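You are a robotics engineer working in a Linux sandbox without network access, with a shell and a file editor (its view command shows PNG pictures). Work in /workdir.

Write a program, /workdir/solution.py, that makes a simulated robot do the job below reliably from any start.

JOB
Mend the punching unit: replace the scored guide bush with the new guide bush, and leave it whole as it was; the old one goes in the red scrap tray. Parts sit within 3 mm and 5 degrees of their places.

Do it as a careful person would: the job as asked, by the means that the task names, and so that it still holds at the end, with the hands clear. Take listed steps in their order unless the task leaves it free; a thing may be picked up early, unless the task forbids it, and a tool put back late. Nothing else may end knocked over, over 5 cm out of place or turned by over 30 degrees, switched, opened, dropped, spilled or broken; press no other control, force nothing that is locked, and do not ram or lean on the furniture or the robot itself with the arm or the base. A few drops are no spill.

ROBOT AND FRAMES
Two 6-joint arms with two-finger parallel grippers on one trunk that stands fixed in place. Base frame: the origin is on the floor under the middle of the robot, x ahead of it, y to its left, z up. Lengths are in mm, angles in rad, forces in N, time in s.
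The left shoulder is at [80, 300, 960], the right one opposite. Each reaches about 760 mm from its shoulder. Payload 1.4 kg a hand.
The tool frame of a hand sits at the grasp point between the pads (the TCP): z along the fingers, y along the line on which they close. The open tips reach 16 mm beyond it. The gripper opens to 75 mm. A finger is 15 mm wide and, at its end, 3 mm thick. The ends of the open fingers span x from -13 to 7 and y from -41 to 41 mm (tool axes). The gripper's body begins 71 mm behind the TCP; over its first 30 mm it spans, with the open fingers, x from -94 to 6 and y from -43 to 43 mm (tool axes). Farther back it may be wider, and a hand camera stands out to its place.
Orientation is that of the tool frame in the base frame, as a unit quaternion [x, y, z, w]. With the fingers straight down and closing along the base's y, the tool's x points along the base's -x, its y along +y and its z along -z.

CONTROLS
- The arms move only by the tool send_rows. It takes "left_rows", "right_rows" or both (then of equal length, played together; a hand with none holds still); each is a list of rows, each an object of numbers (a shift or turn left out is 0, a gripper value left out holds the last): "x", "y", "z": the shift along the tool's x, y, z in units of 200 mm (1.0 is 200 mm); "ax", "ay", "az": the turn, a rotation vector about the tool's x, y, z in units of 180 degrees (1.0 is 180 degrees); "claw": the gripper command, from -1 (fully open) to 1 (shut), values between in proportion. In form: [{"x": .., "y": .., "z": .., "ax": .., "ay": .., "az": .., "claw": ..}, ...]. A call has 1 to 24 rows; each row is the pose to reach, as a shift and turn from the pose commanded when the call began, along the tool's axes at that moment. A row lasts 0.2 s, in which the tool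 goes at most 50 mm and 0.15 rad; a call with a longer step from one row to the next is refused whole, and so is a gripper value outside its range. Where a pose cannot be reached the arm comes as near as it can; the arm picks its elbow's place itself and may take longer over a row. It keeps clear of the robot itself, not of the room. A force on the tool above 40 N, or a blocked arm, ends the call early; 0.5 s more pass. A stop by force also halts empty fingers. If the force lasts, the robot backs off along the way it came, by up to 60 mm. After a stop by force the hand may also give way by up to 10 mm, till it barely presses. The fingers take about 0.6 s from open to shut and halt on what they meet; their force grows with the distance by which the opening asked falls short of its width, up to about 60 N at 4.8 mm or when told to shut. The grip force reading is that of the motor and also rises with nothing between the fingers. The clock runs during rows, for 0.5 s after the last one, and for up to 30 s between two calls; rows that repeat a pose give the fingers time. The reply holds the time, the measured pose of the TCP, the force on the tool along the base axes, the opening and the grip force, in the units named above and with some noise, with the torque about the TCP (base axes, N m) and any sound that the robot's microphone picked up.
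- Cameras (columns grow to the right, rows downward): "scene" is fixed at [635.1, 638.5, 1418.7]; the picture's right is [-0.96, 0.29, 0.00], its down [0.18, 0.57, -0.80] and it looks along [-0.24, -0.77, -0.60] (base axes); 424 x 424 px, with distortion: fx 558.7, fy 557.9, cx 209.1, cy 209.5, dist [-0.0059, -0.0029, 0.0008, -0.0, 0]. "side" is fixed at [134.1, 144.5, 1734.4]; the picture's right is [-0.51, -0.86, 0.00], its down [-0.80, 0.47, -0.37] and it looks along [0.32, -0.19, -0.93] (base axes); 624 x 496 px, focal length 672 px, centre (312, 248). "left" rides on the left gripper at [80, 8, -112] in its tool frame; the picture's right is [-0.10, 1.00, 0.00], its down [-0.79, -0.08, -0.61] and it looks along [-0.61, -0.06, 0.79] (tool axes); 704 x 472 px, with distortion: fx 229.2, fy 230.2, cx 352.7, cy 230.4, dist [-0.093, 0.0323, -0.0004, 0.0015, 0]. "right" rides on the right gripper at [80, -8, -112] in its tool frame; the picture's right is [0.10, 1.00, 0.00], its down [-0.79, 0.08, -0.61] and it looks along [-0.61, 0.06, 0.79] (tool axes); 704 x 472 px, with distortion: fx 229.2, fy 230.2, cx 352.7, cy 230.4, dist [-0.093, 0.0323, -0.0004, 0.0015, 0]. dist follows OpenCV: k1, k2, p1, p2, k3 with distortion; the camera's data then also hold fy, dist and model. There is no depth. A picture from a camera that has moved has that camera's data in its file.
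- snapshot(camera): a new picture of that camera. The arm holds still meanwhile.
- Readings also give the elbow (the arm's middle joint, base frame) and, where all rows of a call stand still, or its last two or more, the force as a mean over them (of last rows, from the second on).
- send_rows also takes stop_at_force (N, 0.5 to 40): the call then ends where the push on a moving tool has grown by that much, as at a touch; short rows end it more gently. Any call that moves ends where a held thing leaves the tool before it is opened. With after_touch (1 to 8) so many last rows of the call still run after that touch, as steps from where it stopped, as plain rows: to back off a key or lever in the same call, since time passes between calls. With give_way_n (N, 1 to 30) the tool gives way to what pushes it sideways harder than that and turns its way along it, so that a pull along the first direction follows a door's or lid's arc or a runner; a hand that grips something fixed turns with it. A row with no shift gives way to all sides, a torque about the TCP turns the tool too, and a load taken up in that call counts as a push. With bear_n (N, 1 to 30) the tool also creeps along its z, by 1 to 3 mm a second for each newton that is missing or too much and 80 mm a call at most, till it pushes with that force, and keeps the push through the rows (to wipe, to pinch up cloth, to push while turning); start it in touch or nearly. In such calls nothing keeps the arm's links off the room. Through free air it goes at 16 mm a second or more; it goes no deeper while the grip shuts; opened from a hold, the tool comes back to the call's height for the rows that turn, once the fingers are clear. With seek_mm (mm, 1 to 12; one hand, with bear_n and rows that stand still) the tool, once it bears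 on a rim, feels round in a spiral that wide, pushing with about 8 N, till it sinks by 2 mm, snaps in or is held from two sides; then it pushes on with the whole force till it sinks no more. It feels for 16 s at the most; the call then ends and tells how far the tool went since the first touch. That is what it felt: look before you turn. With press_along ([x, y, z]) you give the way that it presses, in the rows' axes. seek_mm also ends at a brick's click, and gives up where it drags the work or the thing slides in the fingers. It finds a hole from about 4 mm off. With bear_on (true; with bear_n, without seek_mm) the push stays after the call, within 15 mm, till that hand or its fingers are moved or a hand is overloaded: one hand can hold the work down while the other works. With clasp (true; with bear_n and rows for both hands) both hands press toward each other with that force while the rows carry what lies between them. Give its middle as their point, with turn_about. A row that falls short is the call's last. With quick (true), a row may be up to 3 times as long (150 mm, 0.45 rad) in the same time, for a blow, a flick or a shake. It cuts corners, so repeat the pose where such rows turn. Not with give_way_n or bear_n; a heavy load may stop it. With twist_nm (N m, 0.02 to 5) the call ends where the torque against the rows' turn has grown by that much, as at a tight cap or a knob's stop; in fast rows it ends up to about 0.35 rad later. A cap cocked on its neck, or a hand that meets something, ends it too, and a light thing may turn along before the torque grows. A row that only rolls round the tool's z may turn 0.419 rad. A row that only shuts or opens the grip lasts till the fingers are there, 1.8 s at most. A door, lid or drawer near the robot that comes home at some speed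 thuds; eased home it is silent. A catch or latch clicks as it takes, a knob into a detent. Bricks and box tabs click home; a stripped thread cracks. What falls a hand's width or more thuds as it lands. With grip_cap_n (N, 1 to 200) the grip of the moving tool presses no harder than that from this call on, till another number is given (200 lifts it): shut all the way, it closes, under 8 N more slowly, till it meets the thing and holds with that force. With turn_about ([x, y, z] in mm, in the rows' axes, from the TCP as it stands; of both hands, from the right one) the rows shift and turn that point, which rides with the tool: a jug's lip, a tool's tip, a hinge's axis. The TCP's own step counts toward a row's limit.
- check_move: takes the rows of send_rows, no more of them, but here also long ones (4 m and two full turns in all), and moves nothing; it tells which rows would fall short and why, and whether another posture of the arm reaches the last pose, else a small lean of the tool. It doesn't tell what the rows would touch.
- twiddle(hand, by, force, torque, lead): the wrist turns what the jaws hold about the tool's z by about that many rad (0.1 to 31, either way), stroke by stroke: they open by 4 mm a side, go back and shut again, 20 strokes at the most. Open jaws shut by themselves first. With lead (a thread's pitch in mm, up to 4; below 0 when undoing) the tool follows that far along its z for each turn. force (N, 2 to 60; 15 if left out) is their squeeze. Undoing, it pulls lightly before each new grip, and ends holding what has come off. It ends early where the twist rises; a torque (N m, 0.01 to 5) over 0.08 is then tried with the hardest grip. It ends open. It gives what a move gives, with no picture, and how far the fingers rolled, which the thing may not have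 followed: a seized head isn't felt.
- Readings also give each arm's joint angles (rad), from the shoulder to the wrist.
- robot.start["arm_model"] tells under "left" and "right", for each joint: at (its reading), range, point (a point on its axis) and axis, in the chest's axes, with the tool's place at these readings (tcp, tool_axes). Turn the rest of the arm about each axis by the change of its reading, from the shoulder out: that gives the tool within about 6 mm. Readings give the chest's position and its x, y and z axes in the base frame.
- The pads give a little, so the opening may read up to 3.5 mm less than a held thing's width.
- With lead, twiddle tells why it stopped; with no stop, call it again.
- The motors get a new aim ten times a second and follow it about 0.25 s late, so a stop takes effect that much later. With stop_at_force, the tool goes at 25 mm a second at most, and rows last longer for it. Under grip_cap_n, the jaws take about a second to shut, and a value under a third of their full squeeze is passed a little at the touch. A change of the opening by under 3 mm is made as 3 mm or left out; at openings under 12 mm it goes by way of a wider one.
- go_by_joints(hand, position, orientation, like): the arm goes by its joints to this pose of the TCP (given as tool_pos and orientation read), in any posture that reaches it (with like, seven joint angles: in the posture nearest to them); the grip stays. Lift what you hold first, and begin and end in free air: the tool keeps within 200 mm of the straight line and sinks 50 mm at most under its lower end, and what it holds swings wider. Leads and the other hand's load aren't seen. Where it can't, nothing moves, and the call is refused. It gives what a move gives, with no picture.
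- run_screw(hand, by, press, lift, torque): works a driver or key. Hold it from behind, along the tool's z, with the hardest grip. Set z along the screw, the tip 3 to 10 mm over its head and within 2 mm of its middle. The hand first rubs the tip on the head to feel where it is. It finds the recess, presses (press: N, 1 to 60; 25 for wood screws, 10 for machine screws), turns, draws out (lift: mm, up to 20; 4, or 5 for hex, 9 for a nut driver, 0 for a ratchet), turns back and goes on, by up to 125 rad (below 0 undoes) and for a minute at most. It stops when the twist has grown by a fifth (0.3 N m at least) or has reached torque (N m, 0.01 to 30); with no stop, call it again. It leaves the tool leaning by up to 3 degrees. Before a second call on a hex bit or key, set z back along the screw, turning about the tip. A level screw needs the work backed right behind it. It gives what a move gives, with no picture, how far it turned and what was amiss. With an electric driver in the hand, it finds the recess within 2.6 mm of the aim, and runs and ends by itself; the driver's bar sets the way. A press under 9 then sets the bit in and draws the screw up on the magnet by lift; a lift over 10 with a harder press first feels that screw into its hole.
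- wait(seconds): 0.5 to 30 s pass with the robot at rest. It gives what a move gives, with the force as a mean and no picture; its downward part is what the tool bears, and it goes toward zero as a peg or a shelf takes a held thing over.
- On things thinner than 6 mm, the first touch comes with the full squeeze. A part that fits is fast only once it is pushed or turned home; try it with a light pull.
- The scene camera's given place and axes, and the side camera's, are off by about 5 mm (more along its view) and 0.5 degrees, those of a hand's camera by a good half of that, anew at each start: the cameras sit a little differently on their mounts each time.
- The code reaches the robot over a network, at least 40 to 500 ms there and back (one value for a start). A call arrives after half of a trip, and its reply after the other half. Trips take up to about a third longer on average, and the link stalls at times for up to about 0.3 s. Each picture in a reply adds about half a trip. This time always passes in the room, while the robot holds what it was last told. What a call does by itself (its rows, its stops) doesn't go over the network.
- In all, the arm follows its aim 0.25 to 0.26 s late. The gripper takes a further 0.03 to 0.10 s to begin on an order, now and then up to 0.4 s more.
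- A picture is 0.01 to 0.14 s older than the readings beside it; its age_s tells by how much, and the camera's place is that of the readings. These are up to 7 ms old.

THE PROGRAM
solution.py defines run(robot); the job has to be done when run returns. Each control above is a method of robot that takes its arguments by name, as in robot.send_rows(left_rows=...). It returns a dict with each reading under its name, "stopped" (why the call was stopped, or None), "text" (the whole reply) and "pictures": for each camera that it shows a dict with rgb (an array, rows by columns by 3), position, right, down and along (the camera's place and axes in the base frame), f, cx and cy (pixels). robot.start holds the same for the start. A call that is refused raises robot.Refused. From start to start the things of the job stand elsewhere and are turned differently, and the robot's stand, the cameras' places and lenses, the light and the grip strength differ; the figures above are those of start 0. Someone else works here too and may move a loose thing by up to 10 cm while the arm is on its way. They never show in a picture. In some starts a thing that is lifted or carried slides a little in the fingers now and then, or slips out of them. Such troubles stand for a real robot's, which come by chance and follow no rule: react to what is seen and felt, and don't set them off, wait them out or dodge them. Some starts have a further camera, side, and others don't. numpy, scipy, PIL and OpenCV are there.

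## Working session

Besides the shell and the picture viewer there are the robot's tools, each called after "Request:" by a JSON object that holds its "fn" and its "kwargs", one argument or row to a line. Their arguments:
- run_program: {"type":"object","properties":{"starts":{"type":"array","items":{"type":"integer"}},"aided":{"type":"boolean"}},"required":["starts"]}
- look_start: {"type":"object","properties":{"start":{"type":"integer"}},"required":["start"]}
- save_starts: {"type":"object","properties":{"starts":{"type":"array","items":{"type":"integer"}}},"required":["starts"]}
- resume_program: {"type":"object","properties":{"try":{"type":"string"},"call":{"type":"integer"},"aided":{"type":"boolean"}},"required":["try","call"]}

Start 0 reads:
clock: 0.0
left_tool_pos: [306.2, 300.8, 1021.0]
left_orientation: [0.005, 1.0, 0.004, 0.002]
left_ft_force: [0.2, -0.1, -0.4]
left_moment: [0.01, -0.01, -0.01]
left_finger_gap: 74.9
left_finger_force: 0.0
left_joint angles: [0.003, 0.077, 0.0, 1.583, 1.48, 1.58, -0.005]
left_elbow: [100.0, 300.1, 1223.1]
right_tool_pos: [322.1, -228.2, 1021.3]
right_orientation: [-0.001, 1.0, 0.006, 0.003]
right_ft_force: [-0.2, -0.3, -0.3]
right_moment: [-0.01, -0.01, 0.0]
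right_finger_gap: 74.9
right_finger_force: 0.3
right_joint angles: [0.225, 0.166, 0.0, 1.48, 1.487, 1.56, 0.223]
right_elbow: [121.9, -286.1, 1220.1]
chest position: [0.0, 0.0, 960.0]
chest axes: [[1.0, 0.0, 0.0], [0.0, 1.0, 0.0], [0.0, 0.0, 1.0]]
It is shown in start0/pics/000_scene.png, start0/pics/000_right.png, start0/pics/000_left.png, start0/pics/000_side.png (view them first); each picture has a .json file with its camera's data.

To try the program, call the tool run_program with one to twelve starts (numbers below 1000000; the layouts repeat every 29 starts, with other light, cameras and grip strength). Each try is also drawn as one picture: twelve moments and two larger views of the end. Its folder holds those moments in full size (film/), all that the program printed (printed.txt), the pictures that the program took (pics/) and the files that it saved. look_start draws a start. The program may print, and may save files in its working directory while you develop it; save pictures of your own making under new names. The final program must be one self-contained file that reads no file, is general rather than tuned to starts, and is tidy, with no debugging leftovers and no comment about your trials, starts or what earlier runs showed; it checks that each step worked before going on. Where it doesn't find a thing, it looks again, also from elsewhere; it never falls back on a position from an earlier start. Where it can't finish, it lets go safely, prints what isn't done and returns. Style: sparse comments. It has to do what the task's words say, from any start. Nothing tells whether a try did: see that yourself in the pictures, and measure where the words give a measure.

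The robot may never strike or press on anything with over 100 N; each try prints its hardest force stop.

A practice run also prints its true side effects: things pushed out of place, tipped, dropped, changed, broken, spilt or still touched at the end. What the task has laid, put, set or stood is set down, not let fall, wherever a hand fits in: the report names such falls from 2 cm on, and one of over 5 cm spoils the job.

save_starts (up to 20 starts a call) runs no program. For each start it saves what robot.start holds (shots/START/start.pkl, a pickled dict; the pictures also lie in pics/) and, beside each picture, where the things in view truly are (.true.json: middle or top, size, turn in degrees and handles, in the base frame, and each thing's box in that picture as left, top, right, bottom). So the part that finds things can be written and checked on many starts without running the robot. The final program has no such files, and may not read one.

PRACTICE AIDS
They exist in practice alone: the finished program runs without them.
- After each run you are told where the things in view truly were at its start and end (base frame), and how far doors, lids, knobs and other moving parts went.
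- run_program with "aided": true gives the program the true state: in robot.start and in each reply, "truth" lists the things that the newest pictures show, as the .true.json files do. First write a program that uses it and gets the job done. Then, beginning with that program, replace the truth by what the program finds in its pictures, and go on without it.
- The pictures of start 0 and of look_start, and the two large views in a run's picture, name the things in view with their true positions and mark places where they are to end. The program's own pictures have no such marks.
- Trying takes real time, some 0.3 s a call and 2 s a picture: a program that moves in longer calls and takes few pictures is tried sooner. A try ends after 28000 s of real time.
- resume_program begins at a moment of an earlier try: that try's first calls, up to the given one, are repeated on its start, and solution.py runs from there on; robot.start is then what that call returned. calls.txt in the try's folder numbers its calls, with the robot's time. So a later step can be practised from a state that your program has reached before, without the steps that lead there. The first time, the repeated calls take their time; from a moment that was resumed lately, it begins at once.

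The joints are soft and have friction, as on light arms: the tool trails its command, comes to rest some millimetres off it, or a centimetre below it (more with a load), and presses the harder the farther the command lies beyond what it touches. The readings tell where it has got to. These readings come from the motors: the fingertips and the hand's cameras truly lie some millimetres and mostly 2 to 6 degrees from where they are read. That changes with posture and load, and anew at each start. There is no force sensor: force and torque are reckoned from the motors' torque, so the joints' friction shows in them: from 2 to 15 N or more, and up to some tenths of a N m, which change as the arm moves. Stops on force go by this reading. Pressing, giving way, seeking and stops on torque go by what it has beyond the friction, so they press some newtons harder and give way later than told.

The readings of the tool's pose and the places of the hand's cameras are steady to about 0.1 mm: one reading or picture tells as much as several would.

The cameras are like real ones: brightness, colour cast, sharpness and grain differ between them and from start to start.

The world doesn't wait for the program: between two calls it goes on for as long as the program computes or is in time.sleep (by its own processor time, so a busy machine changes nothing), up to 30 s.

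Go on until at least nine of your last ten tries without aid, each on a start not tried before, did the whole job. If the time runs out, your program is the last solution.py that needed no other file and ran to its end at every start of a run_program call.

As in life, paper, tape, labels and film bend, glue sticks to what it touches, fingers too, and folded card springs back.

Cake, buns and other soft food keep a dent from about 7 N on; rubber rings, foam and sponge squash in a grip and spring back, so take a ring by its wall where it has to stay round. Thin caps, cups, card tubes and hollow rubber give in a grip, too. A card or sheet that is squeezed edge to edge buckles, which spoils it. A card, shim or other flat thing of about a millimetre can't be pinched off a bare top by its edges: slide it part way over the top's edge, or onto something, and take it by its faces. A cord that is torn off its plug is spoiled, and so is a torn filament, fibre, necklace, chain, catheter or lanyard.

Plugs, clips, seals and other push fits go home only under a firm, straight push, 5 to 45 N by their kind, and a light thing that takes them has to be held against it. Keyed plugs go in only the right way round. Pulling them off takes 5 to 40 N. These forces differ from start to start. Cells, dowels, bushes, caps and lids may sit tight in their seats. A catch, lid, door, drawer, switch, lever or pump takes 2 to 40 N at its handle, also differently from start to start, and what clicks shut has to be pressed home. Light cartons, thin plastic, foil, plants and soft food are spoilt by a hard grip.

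```bash
cd /workdir; ls -laR . | head -50; cat start0/pics/*.json; nproc; python3 -V
```

```text
.:
total 16
drwxr-xr-x  4 agent agent 4096 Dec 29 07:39 .
drwxr-xr-x 22 root  root  4096 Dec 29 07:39 ..
drwxr-xr-x  2 agent agent 4096 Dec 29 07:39 pics
drwxr-xr-x  3 agent agent 4096 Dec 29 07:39 start0

./pics:
total 8
drwxr-xr-x 2 agent agent 4096 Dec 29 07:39 .
drwxr-xr-x 4 agent agent 4096 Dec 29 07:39 ..

./start0:
total 12
drwxr-xr-x 3 agent agent 4096 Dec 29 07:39 .
drwxr-xr-x 4 agent agent 4096 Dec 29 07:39 ..
drwxr-xr-x 2 agent agent 4096 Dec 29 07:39 pics

./start0/pics:
total 1564
drwxr-xr-x 2 agent agent   4096 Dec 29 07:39 .
drwxr-xr-x 3 agent agent   4096 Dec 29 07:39 ..
-rw-r--r-- 1 agent agent    275 Jan  1  1970 000_left.json
-rw-r--r-- 1 agent agent 409291 Jan  1  1970 000_left.png
-rw-r--r-- 1 agent agent    275 Jan  1  1970 000_right.json
-rw-r--r-- 1 agent agent 430068 Jan  1  1970 000_right.png
-rw-r--r-- 1 agent agent    272 Jan  1  1970 000_scene.json
-rw-r--r-- 1 agent agent 280524 Jan  1  1970 000_scene.png
-rw-r--r-- 1 agent agent    196 Jan  1  1970 000_side.json
-rw-r--r-- 1 agent agent 453538 Jan  1  1970 000_side.png
{"position": [225.5, 308.2, 1132.9], "right": [0.1079, 0.9942, 0.0092], "down": [0.7848, -0.0909, 0.6132], "along": [0.6104, -0.0589, -0.7899], "f": 229.2, "cx": 352.7, "cy": 230.4, "fy": 230.2, "dist": [-0.093, 0.0323, -0.0004, 0.0015, 0], "model": "radial", "age_s": 0.041}{"position": [241.0, -238.1, 1132.3], "right": [-0.0986, 0.9951, 0.0113], "down": [0.7833, 0.0706, 0.6176], "along": [0.6137, 0.0697, -0.7864], "f": 229.2, "cx": 352.7, "cy": 230.4, "fy": 230.2, "dist": [-0.093, 0.0323, -0.0004, 0.0015, 0], "model": "radial", "age_s": 0.053}{"position": [635.1, 638.5, 1418.7], "right": [-0.9556, 0.2947, 0.0], "down": [0.1766,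 0.5725, -0.8006], "along": [-0.236, -0.7651, -0.5991], "f": 558.7, "cx": 209.1, "cy": 209.5, "fy": 557.9, "dist": [-0.0059, -0.0029, 0.0008, -0.0, 0], "model": "radial", "age_s": 0.063}{"position": [134.1, 144.5, 1734.4], "right": [-0.5119, -0.859, 0.0], "down": [-0.7969, 0.4749, -0.3732], "along": [0.3206, -0.1911, -0.9277], "f": 672.1, "cx": 312.0, "cy": 248.0, "age_s": 0.064}2
Python 3.13.15
```

View /workdir/start0/pics/000_scene.png

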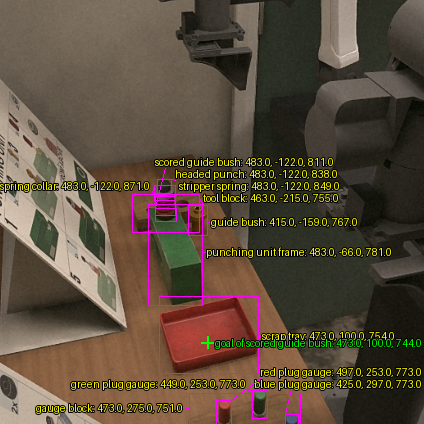

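View /workdir/start0/pics/000_right.png

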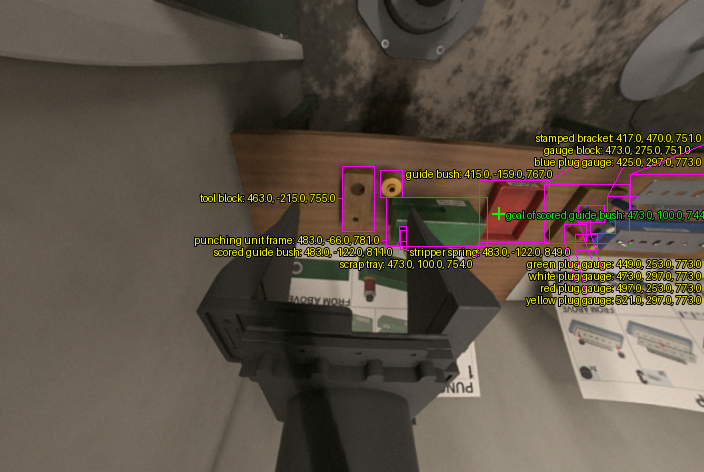

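View /workdir/start0/pics/000_left.png

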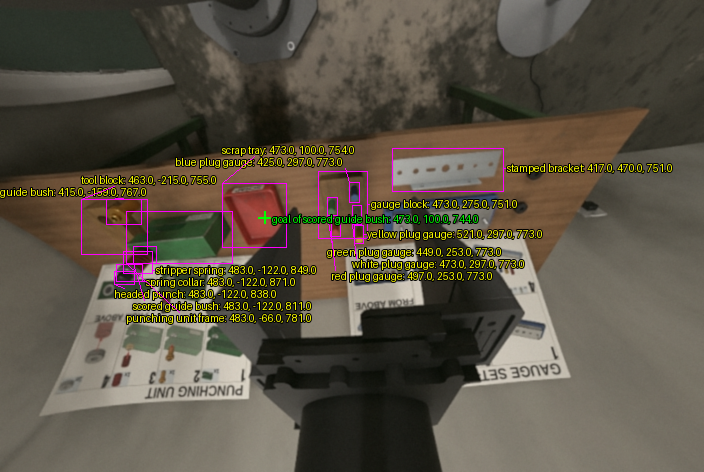

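View /workdir/start0/pics/000_side.png

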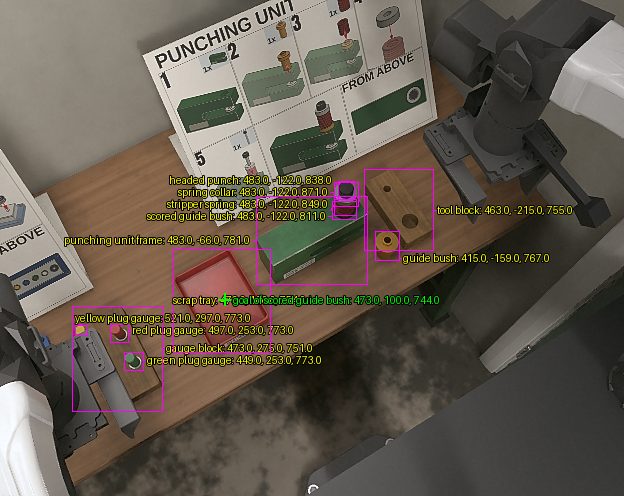

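Request:
{"fn": "save_starts", "kwargs": {
  "starts": [0,1,2,3,4,5,6,7,8,9,10,11,12,13,14,15,16,17,18,19]
}}

```text
shots/0: start.pkl, pics/000_scene.true.json, pics/000_right.true.json, pics/000_left.true.json, pics/000_side.true.json
shots/1: start.pkl, pics/000_scene.true.json, pics/000_right.true.json, pics/000_left.true.json, pics/000_side.true.json
shots/2: start.pkl, pics/000_scene.true.json, pics/000_right.true.json, pics/000_left.true.json, pics/000_side.true.json
shots/3: start.pkl, pics/000_scene.true.json, pics/000_right.true.json, pics/000_left.true.json, pics/000_side.true.json
shots/4: start.pkl, pics/000_scene.true.json, pics/000_right.true.json, pics/000_left.true.json, pics/000_side.true.json
shots/5: start.pkl, pics/000_scene.true.json, pics/000_right.true.json, pics/000_left.true.json, pics/000_side.true.json
shots/6: start.pkl, pics/000_scene.true.json, pics/000_right.true.json, pics/000_left.true.json, pics/000_side.true.json
shots/7: start.pkl, pics/000_scene.true.json, pics/000_right.true.json, pics/000_left.true.json, pics/000_side.true.json
shots/8: start.pkl, pics/000_scene.true.json, pics/000_right.true.json, pics/000_left.true.json, pics/000_side.true.json
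shots/9: start.pkl, pics/000_scene.true.json, pics/000_right.true.json, pics/000_left.true.json, pics/000_side.true.json
shots/10: start.pkl, pics/000_scene.true.json, pics/000_right.true.json, pics/000_left.true.json, pics/000_side.true.json
shots/11: start.pkl, pics/000_scene.true.json, pics/000_right.true.json, pics/000_left.true.json, pics/000_side.true.json
shots/12: start.pkl, pics/000_scene.true.json, pics/000_right.true.json, pics/000_left.true.json, pics/000_side.true.json
shots/13: start.pkl, pics/000_scene.true.json, pics/000_right.true.json, pics/000_left.true.json, pics/000_side.true.json
shots/14: start.pkl, pics/000_scene.true.json, pics/000_right.true.json, pics/000_left.true.json, pics/000_side.true.json
shots/15: start.pkl, pics/000_scene.true.json, pics/000_right.true.json, pics/000_left.true.json, pics/000_side.true.json
shots/16: start.pkl, pics/000_scene.true.json, pics/000_right.true.json, pics/000_left.true.json, pics/000_side.true.json
shots/17: start.pkl, pics/000_scene.true.json, pics/000_right.true.json, pics/000_left.true.json, pics/000_side.true.json
shots/18: start.pkl, pics/000_scene.true.json, pics/000_right.true.json, pics/000_left.true.json, pics/000_side.true.json
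shots/19: start.pkl, pics/000_scene.true.json, pics/000_right.true.json, pics/000_left.true.json, pics/000_side.true.json
```

```bash
cd /workdir; ls -R shots | head -40; cat shots/0/pics/*side*.true.json
```

```text
shots:
0
1
10
11
12
13
14
15
16
17
18
19
2
3
4
5
6
7
8
9

shots/0:
pics
start.pkl

shots/0/pics:
000_left.json
000_left.png
000_left.true.json
000_right.json
000_right.png
000_right.true.json
000_scene.json
000_scene.png
000_scene.true.json
000_side.json
000_side.png
000_side.true.json

{"time_s": 0.0, "things": [{"name": "guide bush", "centre": [415.0, -159.0, 767.0], "size": [36.0, 36.0, 55.0], "yaw": -17.0, "tilt": 0, "foot_top_z": [740.0, 795.0], "box": [375, 231, 399, 260]}, {"name": "stripper spring", "centre": [483.0, -122.0, 849.0], "size": [32.0, 30.0, 34.0], "yaw": -90.0, "tilt": 0, "foot_top_z": [832.0, 866.0], "box": [334, 199, 356, 215]}, {"name": "spring collar", "centre": [483.0, -122.0, 871.0], "size": [34.0, 34.0, 10.0], "yaw": -90.0, "tilt": 0, "foot_top_z": [866.0, 876.0], "box": [334, 182, 358, 206]}, {"name": "headed punch", "centre": [483.0, -122.0, 838.0], "size": [22.0, 22.0, 104.0], "yaw": -90.0, "tilt": 0, "foot_top_z": [786.0, 890.0], "box": [338, 181, 354, 199]}, {"name": "scored guide bush", "centre": [483.0, -122.0, 811.0], "size": [36.0, 36.0, 55.0], "yaw": -90.0, "tilt": 0, "foot_top_z": [784.0, 839.0], "box": [332, 201, 356, 219]}, {"name": "red scrap tray", "top": [473.0, 100.0, 744.0], "size": [88.0, 118.0], "yaw": -90.0}, {"name": "blue plug gauge", "centre": [425.0, 297.0, 773.0], "size": [19.0, 19.0, 54.0], "yaw": -90.0, "tilt": 0, "foot_top_z": [746.0, 800.0]}, {"name": "green plug gauge", "centre": [449.0, 253.0, 773.0], "size": [19.0, 19.0, 54.0], "yaw": -90.0, "tilt": 0, "foot_top_z": [746.0, 800.0], "box": [124, 352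, 143, 370]}, {"name": "white plug gauge", "centre": [473.0, 297.0, 773.0], "size": [19.0, 19.0, 54.0], "yaw": -90.0, "tilt": 0, "foot_top_z": [746.0, 800.0]}, {"name": "tool block", "centre": [463.0, -215.0, 755.0], "size": [52.0, 124.0, 30.0], "yaw": -90.0, "tilt": 0, "foot_top_z": [740.0, 770.0], "box": [364, 169, 433, 250]}, {"name": "red plug gauge", "centre": [497.0, 253.0, 773.0], "size": [19.0, 19.0, 54.0], "yaw": -90.0, "tilt": 0, "foot_top_z": [746.0, 800.0], "box": [110, 324, 128, 342]}, {"name": "gauge block", "centre": [473.0, 275.0, 751.0], "size": [80.0, 136.0, 22.0], "yaw": -90.0, "tilt": 0, "foot_top_z": [740.0, 762.0], "box": [72, 306, 162, 411]}, {"name": "yellow plug gauge", "centre": [521.0, 297.0, 773.0], "size": [19.0, 19.0, 54.0], "yaw": -90.0, "tilt": 0, "foot_top_z": [746.0, 800.0], "box": [75, 325, 87, 335]}, {"name": "punching unit frame", "centre": [483.0, -66.0, 781.0], "size": [163.0, 52.0, 82.0], "yaw": -90.0, "tilt": 0, "foot_top_z": [740.0, 822.0], "box": [256, 196, 367, 284]}, {"name": "stamped bracket", "centre": [417.0, 470.0, 751.0], "size": [200.0, 54.0, 22.0], "yaw": -90.0, "tilt": 0, "foot_top_z": [740.0, 762.0]}, {"name": "scrap tray", "centre": [473.0, 100.0, 754.0], "size": [100.0, 130.0, 28.0], "yaw": -90.0, "tilt": 0, "foot_top_z": [740.0, 768.0], "box": [173, 249, 270, 352]}]}
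```

Request:
{"fn": "save_starts", "kwargs": {
  "starts": [20,21,22,23,24,25,26,27,28,29,30,31,32,33,34,35,36,37,38,39]
}}

```text
shots/20: start.pkl, pics/000_scene.true.json, pics/000_right.true.json, pics/000_left.true.json, pics/000_side.true.json
shots/21: start.pkl, pics/000_scene.true.json, pics/000_right.true.json, pics/000_left.true.json, pics/000_side.true.json
shots/22: start.pkl, pics/000_scene.true.json, pics/000_right.true.json, pics/000_left.true.json, pics/000_side.true.json
shots/23: start.pkl, pics/000_scene.true.json, pics/000_right.true.json, pics/000_left.true.json, pics/000_side.true.json
shots/24: start.pkl, pics/000_scene.true.json, pics/000_right.true.json, pics/000_left.true.json, pics/000_side.true.json
shots/25: start.pkl, pics/000_scene.true.json, pics/000_right.true.json, pics/000_left.true.json, pics/000_side.true.json
shots/26: start.pkl, pics/000_scene.true.json, pics/000_right.true.json, pics/000_left.true.json, pics/000_side.true.json
shots/27: start.pkl, pics/000_scene.true.json, pics/000_right.true.json, pics/000_left.true.json, pics/000_side.true.json
shots/28: start.pkl, pics/000_scene.true.json, pics/000_right.true.json, pics/000_left.true.json, pics/000_side.true.json
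shots/29: start.pkl, pics/000_scene.true.json, pics/000_right.true.json, pics/000_left.true.json, pics/000_side.true.json
shots/30: start.pkl, pics/000_scene.true.json, pics/000_right.true.json, pics/000_left.true.json, pics/000_side.true.json
shots/31: start.pkl, pics/000_scene.true.json, pics/000_right.true.json, pics/000_left.true.json, pics/000_side.true.json
shots/32: start.pkl, pics/000_scene.true.json, pics/000_right.true.json, pics/000_left.true.json, pics/000_side.true.json
shots/33: start.pkl, pics/000_scene.true.json, pics/000_right.true.json, pics/000_left.true.json, pics/000_side.true.json
shots/34: start.pkl, pics/000_scene.true.json, pics/000_right.true.json, pics/000_left.true.json, pics/000_side.true.json
shots/35: start.pkl, pics/000_scene.true.json, pics/000_right.true.json, pics/000_left.true.json, pics/000_side.true.json
shots/36: start.pkl, pics/000_scene.true.json, pics/000_right.true.json, pics/000_left.true.json, pics/000_side.true.json
shots/37: start.pkl, pics/000_scene.true.json, pics/000_right.true.json, pics/000_left.true.json, pics/000_side.true.json
shots/38: start.pkl, pics/000_scene.true.json, pics/000_right.true.json, pics/000_left.true.json, pics/000_side.true.json
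shots/39: start.pkl, pics/000_scene.true.json, pics/000_right.true.json, pics/000_left.true.json, pics/000_side.true.json
```

```bash
cd /workdir; cat > show_truth.py <<'E'
import json,glob,pickle,sys
for s in range(40):
    T={}
    for f in glob.glob(f'shots/{s}/pics/*.true.json'):
        for t in json.load(open(f))['things']:
            T[t['name']]=t
    st=pickle.load(open(f'shots/{s}/start.pkl','rb'))
    print('---',s,list(st['pictures']), st['left_tool_pos'],st['right_tool_pos'],st['chest position'])
    for n in ['guide bush','scored guide bush','stripper spring','spring collar','headed punch','punching unit frame','tool block','scrap tray']:
        t=T.get(n)
        print('   ',n, t and (t['centre'],t['size'],t['yaw'],t['tilt']))
    print('    others',[n for n in T if n not in ['guide bush','scored guide bush','stripper spring','spring collar','headed punch','punching unit frame','tool block','scrap tray']])
E
python3 show_truth.py | head -150; python3 -c "
import pickle
st=pickle.load(open('shots/0/start.pkl','rb'))
for k,v in st.items():
    if k!='pictures': print(k,':',v)
"
```

```text
--- 0 ['scene', 'right', 'left', 'side'] [306.2, 300.8, 1021.0] [322.1, -228.2, 1021.3] [0.0, 0.0, 960.0]
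    guide bush ([415.0, -159.0, 767.0], [36.0, 36.0, 55.0], -17.0, 0)
    scored guide bush ([483.0, -122.0, 811.0], [36.0, 36.0, 55.0], -90.0, 0)
    stripper spring ([483.0, -122.0, 849.0], [32.0, 30.0, 34.0], -90.0, 0)
    spring collar ([483.0, -122.0, 871.0], [34.0, 34.0, 10.0], -90.0, 0)
    headed punch ([483.0, -122.0, 838.0], [22.0, 22.0, 104.0], -90.0, 0)
    punching unit frame ([483.0, -66.0, 781.0], [163.0, 52.0, 82.0], -90.0, 0)
    tool block ([463.0, -215.0, 755.0], [52.0, 124.0, 30.0], -90.0, 0)
    scrap tray ([473.0, 100.0, 754.0], [100.0, 130.0, 28.0], -90.0, 0)
    others ['red scrap tray', 'blue plug gauge', 'green plug gauge', 'white plug gauge', 'red plug gauge', 'gauge block', 'yellow plug gauge', 'stamped bracket']
--- 1 ['scene', 'right', 'left', 'side'] [264.7, 76.7, 1021.1] [287.0, -174.3, 1020.6] [0.0, -0.0, 960.0]
    guide bush ([489.0, -293.0, 767.0], [36.0, 36.0, 55.0], -157.0, 0)
    scored guide bush ([483.0, -122.0, 811.0], [36.0, 36.0, 55.0], -90.0, 0)
    stripper spring ([483.0, -122.0, 849.0], [32.0, 30.0, 34.0], -90.0, 0)
    spring collar ([483.0, -122.0, 871.0], [34.0, 34.0, 10.0], -90.0, 0)
    headed punch ([483.0, -122.0, 838.0], [22.0, 22.0, 104.0], -90.0, 0)
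    punching unit frame ([483.0, -66.0, 781.0], [163.0, 52.0, 82.0], -90.0, 0)
    tool block ([463.0, -215.0, 755.0], [52.0, 124.0, 30.0], -90.0, 0)
    scrap tray ([473.0, 100.0, 754.0], [100.0, 130.0, 28.0], -90.0, 0)
    others ['red scrap tray', 'green plug gauge', 'blue plug gauge', 'red plug gauge', 'white plug gauge', 'gauge block', 'yellow plug gauge', 'leaflet']
--- 2 ['scene', 'right', 'left', 'side'] [306.9, 296.8, 1021.9] [316.9, -233.6, 1021.4] [-0.1, -0.0, 960.2]
    guide bush ([429.0, -355.0, 767.0], [36.0, 36.0, 55.0], -9.0, 0)
    scored guide bush ([483.0, -172.0, 811.0], [36.0, 36.0, 55.0], -90.0, 0)
    stripper spring ([483.0, -172.0, 849.0], [32.0, 30.0, 34.0], -90.0, 0)
    spring collar ([483.0, -172.0, 871.0], [34.0, 34.0, 10.0], -90.0, 0)
    headed punch ([483.0, -172.0, 838.0], [22.0, 22.0, 104.0], -90.0, 0)
    punching unit frame ([483.0, -116.0, 781.0], [163.0, 52.0, 82.0], -90.0, 0)
    tool block ([463.0, -265.0, 755.0], [52.0, 124.0, 30.0], -90.0, 0)
    scrap tray None
    others ['red scrap tray', 'blue plug gauge', 'green plug gauge', 'white plug gauge', 'red plug gauge', 'stamped bracket', 'gauge block', 'yellow plug gauge', 'leaflet']
--- 3 ['scene', 'right', 'left', 'side'] [264.3, 79.5, 1021.6] [289.1, -168.7, 1021.6] [-0.0, 0.1, 960.0]
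    guide bush ([549.0, -209.0, 767.0], [36.0, 36.0, 55.0], 80.0, 0)
    scored guide bush ([483.0, -122.0, 811.0], [36.0, 36.0, 55.0], -90.0, 0)
    stripper spring ([483.0, -122.0, 849.0], [32.0, 30.0, 34.0], -90.0, 0)
    spring collar ([483.0, -122.0, 871.0], [34.0, 34.0, 10.0], -90.0, 0)
    headed punch ([483.0, -122.0, 838.0], [22.0, 22.0, 104.0], -90.0, 0)
    punching unit frame ([483.0, -66.0, 781.0], [163.0, 52.0, 82.0], -90.0, 0)
    tool block ([463.0, -215.0, 755.0], [52.0, 124.0, 30.0], -90.0, 0)
    scrap tray ([473.0, 100.0, 754.0], [100.0, 130.0, 28.0], -90.0, 0)
    others ['red scrap tray', 'green plug gauge', 'blue plug gauge', 'red plug gauge', 'white plug gauge', 'gauge block', 'yellow plug gauge']
--- 4 ['scene', 'right', 'left', 'side'] [306.6, 301.6, 1019.4] [283.1, -176.0, 1021.1] [-0.1, 0.0, 959.9]
    guide bush ([417.0, -252.0, 767.0], [36.0, 36.0, 55.0], -29.0, 0)
    scored guide bush ([483.0, -122.0, 811.0], [36.0, 36.0, 55.0], -90.0, 0)
    stripper spring ([483.0, -122.0, 849.0], [32.0, 30.0, 34.0], -90.0, 0)
    spring collar ([483.0, -122.0, 871.0], [34.0, 34.0, 10.0], -90.0, 0)
    headed punch ([483.0, -122.0, 838.0], [22.0, 22.0, 104.0], -90.0, 0)
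    punching unit frame ([483.0, -66.0, 781.0], [163.0, 52.0, 82.0], -90.0, 0)
    tool block ([491.0, -246.0, 755.0], [52.0, 124.0, 30.0], -77.0, 0)
    scrap tray ([473.0, 100.0, 754.0], [100.0, 130.0, 28.0], -90.0, 0)
    others ['red scrap tray', 'blue plug gauge', 'green plug gauge', 'white plug gauge', 'red plug gauge', 'gauge block', 'yellow plug gauge', 'stamped bracket']
--- 5 ['scene', 'right', 'left', 'side'] [263.1, 80.7, 1021.4] [322.6, -226.9, 1021.3] [0.2, -0.1, 960.1]
    guide bush ([421.0, -134.0, 767.0], [36.0, 36.0, 55.0], 1.0, 0)
    scored guide bush ([483.0, -122.0, 811.0], [36.0, 36.0, 55.0], -90.0, 0)
    stripper spring ([483.0, -122.0, 849.0], [32.0, 30.0, 34.0], -90.0, 0)
    spring collar ([483.0, -122.0, 871.0], [34.0, 34.0, 10.0], -90.0, 0)
    headed punch ([483.0, -122.0, 838.0], [22.0, 22.0, 104.0], -90.0, 0)
    punching unit frame ([483.0, -66.0, 781.0], [163.0, 52.0, 82.0], -90.0, 0)
    tool block ([463.0, -215.0, 755.0], [52.0, 124.0, 30.0], -90.0, 0)
    scrap tray ([473.0, 100.0, 754.0], [100.0, 130.0, 28.0], -90.0, 0)
    others ['red scrap tray', 'green plug gauge', 'blue plug gauge', 'red plug gauge', 'white plug gauge', 'gauge block', 'leaflet', 'yellow plug gauge']
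--- 6 ['scene', 'right', 'left', 'side'] [264.3, 76.8, 1022.1] [275.9, -187.0, 1020.9] [0.0, -0.0, 960.0]
    guide bush ([502.0, -300.0, 767.0], [36.0, 36.0, 55.0], -93.0, 0)
    scored guide bush ([483.0, -122.0, 811.0], [36.0, 36.0, 55.0], -90.0, 0)
    stripper spring ([483.0, -122.0, 849.0], [32.0, 30.0, 34.0], -90.0, 0)
    spring collar ([483.0, -122.0, 871.0], [34.0, 34.0, 10.0], -90.0, 0)
    headed punch ([483.0, -122.0, 838.0], [22.0, 22.0, 104.0], -90.0, 0)
    punching unit frame ([483.0, -66.0, 781.0], [163.0, 52.0, 82.0], -90.0, 0)
    tool block ([463.0, -215.0, 755.0], [52.0, 124.0, 30.0], -90.0, 0)
    scrap tray ([473.0, 100.0, 754.0], [100.0, 130.0, 28.0], -90.0, 0)
    others ['red scrap tray', 'green plug gauge', 'blue plug gauge', 'red plug gauge', 'white plug gauge', 'gauge block', 'yellow plug gauge', 'leaflet']
--- 7 ['scene', 'right', 'left', 'side'] [267.1, 50.9, 1021.8] [284.7, -180.5, 1021.3] [0.1, 0.1, 959.8]
    guide bush ([403.0, -129.0, 767.0], [36.0, 36.0, 55.0], 112.0, 0)
    scored guide bush ([483.0, -122.0, 811.0], [36.0, 36.0, 55.0], -90.0, 0)
    stripper spring ([483.0, -122.0, 849.0], [32.0, 30.0, 34.0], -90.0, 0)
    spring collar ([483.0, -122.0, 871.0], [34.0, 34.0, 10.0], -90.0, 0)
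    headed punch ([483.0, -122.0, 838.0], [22.0, 22.0, 104.0], -90.0, 0)
    punching unit frame ([483.0, -66.0, 781.0], [163.0, 52.0, 82.0], -90.0, 0)
    tool block ([463.0, -215.0, 755.0], [52.0, 124.0, 30.0], -90.0, 0)
    scrap tray ([473.0, 100.0, 754.0], [100.0, 130.0, 28.0], -90.0, 0)
    others ['red scrap tray', 'green plug gauge', 'blue plug gauge', 'red plug gauge', 'white plug gauge', 'gauge block', 'leaflet', 'yellow plug gauge']
--- 8 ['scene', 'right', 'left', 'side'] [306.5, 301.8, 1021.1] [273.9, -190.3, 1021.3] [0.1, 0.1, 960.2]
    guide bush ([414.0, -153.0, 767.0], [36.0, 36.0, 55.0], -161.0, 0)
    scored guide bush ([483.0, -122.0, 811.0], [36.0, 36.0, 55.0], -90.0, 0)
    stripper spring ([483.0, -122.0, 849.0], [32.0, 30.0, 34.0], -90.0, 0)
    spring collar ([483.0, -122.0, 871.0], [34.0, 34.0, 10.0], -90.0, 0)
    headed punch ([483.0, -122.0, 838.0], [22.0, 22.0, 104.0], -90.0, 0)
    punching unit frame ([483.0, -66.0, 781.0], [163.0, 52.0, 82.0], -90.0, 0)
    tool block ([463.0, -215.0, 755.0], [52.0, 124.0, 30.0], -90.0, 0)
    scrap tray ([473.0, 100.0, 754.0], [100.0, 130.0, 28.0], -90.0, 0)
    others ['red scrap tray', 'blue plug gauge', 'green plug gauge', 'white plug gauge', 'red plug gauge', 'gauge block', 'yellow plug gauge', 'stamped bracket']
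--- 9 ['scene', 'right', 'left', 'side'] [309.3, 296.6, 1021.2] [156.8, -539.9, 1020.8] [0.1, -0.1, 960.0]
    guide bush ([325.0, -394.0, 767.0], [36.0, 36.0, 55.0], -119.0, 0)
    scored guide bush ([362.0, -463.0, 811.0], [36.0, 36.0, 55.0], -135.0, 0)
    stripper spring ([362.0, -463.0, 849.0], [32.0, 30.0, 34.0], -135.0, 0)
    spring collar ([362.0, -463.0, 871.0], [34.0, 34.0, 10.0], -135.0, 0)
    headed punch ([362.0, -463.0, 838.0], [22.0, 22.0, 104.0], -135.0, 0)
    punching unit frame ([401.0, -424.0, 781.0], [163.0, 52.0, 82.0], -135.0, 0)
    tool block ([282.0, -515.0, 755.0], [52.0, 124.0, 30.0], -135.0, 0)
    scrap tray None
    others ['red scrap tray', 'leaflet']
--- 10 ['scene', 'right', 'left', 'side'] [265.5, 72.7, 1021.7] [299.9, -257.0, 1021.3] [0.2, 0.0, 960.1]
    guide bush ([536.0, -300.0, 767.0], [36.0, 36.0, 55.0], 30.0, 0)
    scored guide bush ([483.0, -122.0, 811.0], [36.0, 36.0, 55.0], -90.0, 0)
    stripper spring ([483.0, -122.0, 849.0], [32.0, 30.0, 34.0], -90.0, 0)
    spring collar ([483.0, -122.0, 871.0], [34.0, 34.0, 10.0], -90.0, 0)
    headed punch ([483.0, -122.0, 838.0], [22.0, 22.0, 104.0], -90.0, 0)
    punching unit frame ([483.0, -66.0, 781.0], [163.0, 52.0, 82.0], -90.0, 0)
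    tool block ([463.0, -215.0, 755.0], [52.0, 124.0, 30.0], -90.0, 0)
    scrap tray ([473.0, 100.0, 754.0], [100.0, 130.0, 28.0], -90.0, 0)
    others ['red scrap tray', 'green plug gauge', 'blue plug gauge', 'red plug gauge', 'white plug gauge', 'gauge block', 'yellow plug gauge', 'leaflet']
--- 11 ['scene', 'right', 'left', 'side'] [269.4, 60.9, 1021.8] [282.2, -177.0, 1020.4] [-0.0, 0.0, 960.1]
    guide bush ([407.0, -126.0, 767.0], [36.0, 36.0, 55.0], 147.0, 0)
    scored guide bush ([483.0, -122.0, 811.0], [36.0, 36.0, 55.0], -90.0, 0)
    stripper spring ([483.0, -122.0, 849.0], [32.0, 30.0, 34.0], -90.0, 0)
    spring collar ([483.0, -122.0, 871.0], [34.0, 34.0, 10.0], -90.0, 0)
    headed punch ([483.0, -122.0, 838.0], [22.0, 22.0, 104.0], -90.0, 0)
    punching unit frame ([483.0, -66.0, 781.0], [163.0, 52.0, 82.0], -90.0, 0)
    tool block ([463.0, -215.0, 755.0], [52.0, 124.0, 30.0], -90.0, 0)
    scrap tray ([473.0, 100.0, 754.0], [100.0, 130.0, 28.0], -90.0, 0)
    others ['red scrap tray', 'green plug gauge', 'blue plug gauge', 'red plug gauge', 'white plug gauge', 'gauge block', 'yellow plug gauge', 'leaflet']
--- 12 ['scene', 'right', 'left', 'side'] [306.8, 296.8, 1021.3] [303.5, -251.1, 1021.2] [-0.1, -0.1, 960.0]
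    guide bush ([442.0, -291.0, 767.0], [36.0, 36.0, 55.0], -108.0, 0)
    scored guide bush ([483.0, -122.0, 811.0], [36.0, 36.0, 55.0], -90.0, 0)
    stripper spring ([483.0, -122.0, 849.0], [32.0, 30.0, 34.0], -90.0, 0)
    spring collar ([483.0, -122.0, 871.0], [34.0, 34.0, 10.0], -90.0, 0)
    headed punch ([483.0, -122.0, 838.0], [22.0, 22.0, 104.0], -90.0, 0)
    punching unit frame ([483.0, -66.0, 781.0], [163.0, 52.0, 82.0], -90.0, 0)
    tool block ([463.0, -215.0, 755.0], [52.0, 124.0, 30.0], -90.0, 0)
    scrap tray ([473.0, 100.0, 754.0], [100.0, 130.0, 28.0], -90.0, 0)
    others ['red scrap tray', 'blue plug gauge', 'green plug gauge', 'white plug gauge', 'red plug gauge', 'gauge block', 'yellow plug gauge', 'stamped bracket']
--- 13 ['scene', 'right', 'left', 'side'] [265.0, 72.5, 1021.6] [315.8, -237.8, 1021.1] [0.1, -0.1, 960.1]
    guide bush ([460.0, -297.0, 767.0], [36.0, 36.0, 55.0], 131.0, 0)
    scored guide bush ([483.0, -122.0, 811.0], [36.0, 36.0, 55.0], -90.0, 0)
    stripper spring ([483.0, -122.0, 849.0], [32.0, 30.0, 34.0], -90.0, 0)
    spring collar ([483.0, -122.0, 871.0], [34.0, 34.0, 10.0], -90.0, 0)
    headed punch ([483.0, -122.0, 838.0], [22.0, 22.0, 104.0], -90.0, 0)
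    punching unit frame ([483.0, -66.0, 781.0], [163.0, 52.0, 82.0], -90.0, 0)
    tool block ([463.0, -215.0, 755.0], [52.0, 124.0, 30.0], -90.0, 0)
    scrap tray ([473.0, 100.0, 754.0], [100.0, 130.0, 28.0], -90.0, 0)
    others ['red scrap tray', 'green plug gauge', 'blue plug gauge', 'red plug gauge', 'leaflet', 'white plug gauge', 'gauge block', 'yellow plug gauge']
--- 14 ['scene', 'right', 'left', 'side'] [268.6, 62.7, 1021.8] [280.8, -185.8, 1020.5] [-0.2, 0.0, 960.2]
    guide bush ([469.0, -313.0, 767.0], [36.0, 36.0, 55.0], -11.0, 0)
    scored guide bush ([483.0, -122.0, 811.0], [36.0, 36.0, 55.0], -90.0, 0)
    stripper spring ([483.0, -122.0, 849.0], [32.0, 30.0, 34.0], -90.0, 0)
    spring collar ([483.0, -122.0, 871.0], [34.0, 34.0, 10.0], -90.0, 0)
    headed punch ([483.0, -122.0, 838.0], [22.0, 22.0, 104.0], -90.0, 0)
    punching unit frame ([483.0, -66.0, 781.0], [163.0, 52.0, 82.0], -90.0, 0)
    tool block ([463.0, -215.0, 755.0], [52.0, 124.0, 30.0], -90.0, 0)
    scrap tray ([473.0, 100.0, 754.0], [100.0, 130.0, 28.0], -90.0, 0)
    others ['red scrap tray', 'green plug gauge', 'blue plug gauge', 'red plug gauge', 'white plug gauge', 'gauge block', 'yellow plug gauge']
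stopped : None
text : clock: 0.0
left_tool_pos: [306.2, 300.8, 1021.0]
left_orientation: [0.005, 1.0, 0.004, 0.002]
left_ft_force: [0.2, -0.1, -0.4]
left_moment: [0.01, -0.01, -0.01]
left_finger_gap: 74.9
left_finger_force: 0.0
left_joint angles: [0.003, 0.077, 0.0, 1.583, 1.48, 1.58, -0.005]
left_elbow: [100.0, 300.1, 1223.1]
right_tool_pos: [322.1, -228.2, 1021.3]
right_orientation: [-0.001, 1.0, 0.006, 0.003]
right_ft_force: [-0.2, -0.3, -0.3]
right_moment: [-0.01, -0.01, 0.0]
right_finger_gap: 74.9
right_finger_force: 0.3
right_joint angles: [0.225, 0.166, 0.0, 1.48, 1.487, 1.56, 0.223]
right_elbow: [121.9, -286.1, 1220.1]
chest position: [0.0, 0.0, 960.0]
chest axes: [[1.0, 0.0, 0.0], [0.0, 1.0, 0.0], [0.0, 0.0, 1.0]]
clock : 0.0
left_tool_pos : [306.2, 300.8, 1021.0]
left_orientation : [0.005, 1.0, 0.004, 0.002]
left_ft_force : [0.2, -0.1, -0.4]
left_moment : [0.01, -0.01, -0.01]
left_finger_gap : 74.9
left_finger_force : 0.0
left_joint angles : [0.003, 0.077, 0.0, 1.583, 1.48, 1.58, -0.005]
left_elbow : [100.0, 300.1, 1223.1]
right_tool_pos : [322.1, -228.2, 1021.3]
right_orientation : [-0.001, 1.0, 0.006, 0.003]
right_ft_force : [-0.2, -0.3, -0.3]
right_moment : [-0.01, -0.01, 0.0]
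right_finger_gap : 74.9
right_finger_force : 0.3
right_joint angles : [0.225, 0.166, 0.0, 1.48, 1.487, 1.56, 0.223]
right_elbow : [121.9, -286.1, 1220.1]
chest position : [0.0, 0.0, 960.0]
chest axes : [[1.0, 0.0, 0.0], [0.0, 1.0, 0.0], [0.0, 0.0, 1.0]]
arm_model : {'left': {'at': [0.00419, 0.0761, 0.0, 1.58301, 1.47917, 1.57987, -0.00506], 'range': [[-2.58309, 3.01942], [-1.53589, 2.05949], [0.0, 0.0], [0.03491, 3.05433], [-1.53589, 1.53589], [0.03491, 3.10669], [-2.05949, 2.05949]], 'point': [[60.0, 300.0, -40.9], [80.0, 299.9, 0.0], [80.0, 299.9, 0.0], [100.1, 299.8, 263.2], [349.4, 298.8, 301.4], [389.1, 298.6, 227.5], [349.8, 299.1, 192.1]], 'axis': [[0.0, 0.0, -1.0], [0.0042, 1.0, 0.0], [0.0, 0.0, 0.0], [0.0042, 1.0, 0.0], [0.0042, 1.0, 0.0], [1.0, -0.0042, 0.0032], [-0.0033, -0.0091, 1.0]], 'slides': [False, False, False, False, False, False, False], 'tcp': [306.2, 300.7, 61.0], 'tool_axes': [[-1.0, 0.0092, -0.0032], [0.0091, 0.9999, 0.0092], [0.0033, 0.0091, -1.0]]}, 'right': {'at': [0.2255, 0.16493, 0.0, 1.47986, 1.48737, 1.56085, 0.2234], 'range': [[-2.58309, 3.01942], [-1.53589, 2.05949], [0.0, 0.0], [0.03491, 3.05433], [-1.53589, 1.53589], [0.03491, 3.10669], [-2.05949, 2.05949]], 'point': [[60.0, -300.0, -40.9], [79.5, -295.5, 0.0], [79.5, -295.5, 0.0], [121.8, -285.8, 260.4], [364.2, -230.2, 302.1], [403.4, -221.2, 228.5], [365.1, -229.6, 192.8]], 'axis': [[0.0, 0.0, 1.0], [-0.2237, 0.9747, 0.0], [0.0, 0.0, 0.0], [-0.2237, 0.9747, 0.0], [-0.2237, 0.9747, 0.0], [-0.9746, -0.2237, -0.0094], [0.007, 0.0118, -0.9999]], 'slides': [False, False, False, False, False, False, False], 'tcp': [322.1, -228.2, 61.5], 'tool_axes': [[-1.0, -0.0022, -0.007], [-0.0022, 0.9999, 0.0117], [0.007, 0.0118, -0.9999]]}}Traceback (most recent call last):
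  File "/workdir/show_truth.py", line 11, in <module>
    print('   ',n, t and (t['centre'],t['size'],t['yaw'],t['tilt']))
    ~~~~~^^^^^^^^^^^^^^^^^^^^^^^^^^^^^^^^^^^^^^^^^^^^^^^^^^^^^^^^^^^
BrokenPipeError: [Errno 32] Broken pipe
```

```bash
cd /workdir; cat > show_truth.py <<'E'
import json,glob,pickle,sys
for s in range(40):
    T={}
    for f in glob.glob(f'shots/{s}/pics/*.true.json'):
        for t in json.load(open(f))['things']:
            T[t['name']]=t
    st=pickle.load(open(f'shots/{s}/start.pkl','rb'))
    def g(n):
        t=T.get(n)
        return t and (*[int(v) for v in (t.get('centre') or t.get('top'))],int(t['yaw']))
    print(s,'side' if 'side' in st['pictures'] else '----','L',[int(v) for v in st['left_tool_pos'][:2]],'R',[int(v) for v in st['right_tool_pos'][:2]],'new',g('guide bush'),'old',g('scored guide bush'),'blk',g('tool block'),'tray',g('red scrap tray'), 'leaf',g('leaflet'))
E
python3 show_truth.py; python3 - <<'E'
from PIL import Image
for cam,sz,nc in [('side',(416,331),5),('scene',(340,340),6)]:
  for k in range(2):
    ss=list(range(k*15,k*15+15))
    im=Image.new('RGB',(sz[0]*5,sz[1]*3))
    for i,s in enumerate(ss):
        try: p=Image.open(f'/workdir/shots/{s}/pics/000_{cam}.png').resize(sz)
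        except Exception: continue
        im.paste(p,(sz[0]*(i%5),sz[1]*(i//5)))
    im.save(f'/tmp/m_{cam}{k}.png')
E
```

```text
0 side L [306, 300] R [322, -228] new (415, -159, 767, -17) old (483, -122, 811, -90) blk (463, -215, 755, -90) tray (473, 100, 744, -90) leaf None
1 side L [264, 76] R [287, -174] new (489, -293, 767, -157) old (483, -122, 811, -90) blk (463, -215, 755, -90) tray (473, 100, 744, -90) leaf (680, -69, 873, -86)
2 side L [306, 296] R [316, -233] new (429, -355, 767, -9) old (483, -172, 811, -90) blk (463, -265, 755, -90) tray (473, 50, 744, -90) leaf (657, -200, 873, -90)
3 side L [264, 79] R [289, -168] new (549, -209, 767, 80) old (483, -122, 811, -90) blk (463, -215, 755, -90) tray (473, 100, 744, -90) leaf None
4 side L [306, 301] R [283, -176] new (417, -252, 767, -29) old (483, -122, 811, -90) blk (491, -246, 755, -77) tray (473, 100, 744, -90) leaf None
5 side L [263, 80] R [322, -226] new (421, -134, 767, 1) old (483, -122, 811, -90) blk (463, -215, 755, -90) tray (473, 100, 744, -90) leaf (658, -99, 873, -89)
6 side L [264, 76] R [275, -187] new (502, -300, 767, -93) old (483, -122, 811, -90) blk (463, -215, 755, -90) tray (473, 100, 744, -90) leaf (654, -194, 873, -92)
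7 side L [267, 50] R [284, -180] new (403, -129, 767, 112) old (483, -122, 811, -90) blk (463, -215, 755, -90) tray (473, 100, 744, -90) leaf (662, -140, 873, -89)
8 side L [306, 301] R [273, -190] new (414, -153, 767, -161) old (483, -122, 811, -90) blk (463, -215, 755, -90) tray (473, 100, 744, -90) leaf None
9 side L [309, 296] R [156, -539] new (325, -394, 767, -119) old (362, -463, 811, -135) blk (282, -515, 755, -135) tray (511, -299, 744, -135) leaf (526, -549, 873, -135)
10 side L [265, 72] R [299, -257] new (536, -300, 767, 30) old (483, -122, 811, -90) blk (463, -215, 755, -90) tray (473, 100, 744, -90) leaf (668, 18, 873, -92)
11 side L [269, 60] R [282, -177] new (407, -126, 767, 147) old (483, -122, 811, -90) blk (463, -215, 755, -90) tray (473, 100, 744, -90) leaf (677, -186, 873, -84)
12 side L [306, 296] R [303, -251] new (442, -291, 767, -108) old (483, -122, 811, -90) blk (463, -215, 755, -90) tray (473, 100, 744, -90) leaf None
13 side L [265, 72] R [315, -237] new (460, -297, 767, 131) old (483, -122, 811, -90) blk (463, -215, 755, -90) tray (473, 100, 744, -90) leaf (660, -195, 873, -85)
14 side L [268, 62] R [280, -185] new (469, -313, 767, -11) old (483, -122, 811, -90) blk (463, -215, 755, -90) tray (473, 100, 744, -90) leaf None
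15 side L [267, 62] R [311, -243] new (420, -312, 767, 18) old (483, -122, 811, -90) blk (463, -215, 755, -90) tray (473, 100, 744, -90) leaf (663, -85, 873, -88)
16 side L [306, 300] R [300, -255] new (395, -313, 767, 91) old (483, -172, 811, -90) blk (471, -293, 755, -94) tray (473, 50, 744, -90) leaf None
17 side L [268, 60] R [284, -174] new (566, -196, 767, -178) old (483, -122, 811, -90) blk (463, -215, 755, -90) tray (473, 100, 744, -90) leaf None
18 side L [322, 317] R [389, -225] new (628, 225, 767, -8) old (534, 220, 811, -45) blk None tray (370, 370, 744, -45) leaf (666, 383, 873, -45)
19 side L [306, 300] R [301, -253] new (517, -304, 767, 101) old (483, -122, 811, -90) blk (463, -215, 755, -90) tray (473, 100, 744, -90) leaf None
20 side L [269, 54] R [303, -253] new (422, -298, 767, 178) old (483, -122, 811, -90) blk (463, -215, 755, -90) tray (473, 100, 744, -90) leaf (682, -151, 873, -90)
21 side L [267, 64] R [319, -229] new (459, -302, 767, -117) old (483, -122, 811, -90) blk (463, -215, 755, -90) tray (473, 100, 744, -90) leaf (673, -139, 873, -92)
22 side L [302, 299] R [294, -263] new (394, -358, 767, 154) old (483, -172, 811, -90) blk (463, -265, 755, -90) tray (473, 50, 744, -90) leaf None
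23 side L [261, 77] R [291, -162] new (404, -158, 767, 174) old (483, -122, 811, -90) blk (463, -215, 755, -90) tray (473, 100, 744, -90) leaf (665, -18, 873, -92)
24 side L [307, 300] R [315, -237] new (439, -325, 767, 14) old (483, -122, 811, -90) blk (463, -215, 755, -90) tray (473, 100, 744, -90) leaf None
25 side L [306, 300] R [319, -232] new (417, -249, 767, 159) old (483, -122, 811, -90) blk (493, -249, 755, -96) tray (473, 100, 744, -90) leaf None
26 side L [307, 296] R [275, -189] new (415, -130, 767, 41) old (483, -122, 811, -90) blk (463, -215, 755, -90) tray (473, 100, 744, -90) leaf None
27 side L [253, 304] R [301, -246] new (527, 255, 767, -63) old (463, 220, 811, -45) blk (515, 140, 755, -45) tray (299, 370, 744, -45) leaf None
28 side L [309, 300] R [300, -155] new (363, -137, 767, 87) old (483, -122, 811, -90) blk (463, -215, 755, -90) tray (473, 100, 744, -90) leaf None
29 side L [306, 301] R [280, -184] new (415, -159, 767, -17) old (483, -122, 811, -90) blk (463, -215, 755, -90) tray (473, 100, 744, -90) leaf None
30 side L [306, 299] R [283, -181] new (489, -293, 767, -157) old (483, -122, 811, -90) blk (463, -215, 755, -90) tray (473, 100, 744, -90) leaf None
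31 side L [306, 301] R [272, -284] new (429, -355, 767, -9) old (483, -172, 811, -90) blk (463, -265, 755, -90) tray (473, 50, 744, -90) leaf None
32 side L [268, 57] R [281, -184] new (549, -209, 767, 80) old (483, -122, 811, -90) blk (463, -215, 755, -90) tray (473, 100, 744, -90) leaf None
33 side L [306, 301] R [314, -238] new (417, -252, 767, -29) old (483, -122, 811, -90) blk (491, -246, 755, -77) tray (473, 100, 744, -90) leaf None
34 side L [306, 300] R [281, -184] new (421, -134, 767, 1) old (483, -122, 811, -90) blk (463, -215, 755, -90) tray (473, 100, 744, -90) leaf None
35 side L [306, 300] R [285, -169] new (502, -300, 767, -93) old (483, -122, 811, -90) blk (463, -215, 755, -90) tray (473, 100, 744, -90) leaf None
36 side L [306, 302] R [286, -171] new (403, -129, 767, 112) old (483, -122, 811, -90) blk (463, -215, 755, -90) tray (473, 100, 744, -90) leaf None
37 side L [265, 72] R [322, -228] new (414, -153, 767, -161) old (483, -122, 811, -90) blk (463, -215, 755, -90) tray (473, 100, 744, -90) leaf (680, -83, 873, -94)
38 side L [308, 296] R [156, -539] new (325, -394, 767, -119) old (362, -463, 811, -135) blk (282, -515, 755, -135) tray (511, -299, 744, -135) leaf (526, -549, 873, -135)
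39 side L [306, 300] R [281, -184] new (536, -300, 767, 30) old (483, -122, 811, -90) blk (463, -215, 755, -90) tray (473, 100, 744, -90) leaf None
```

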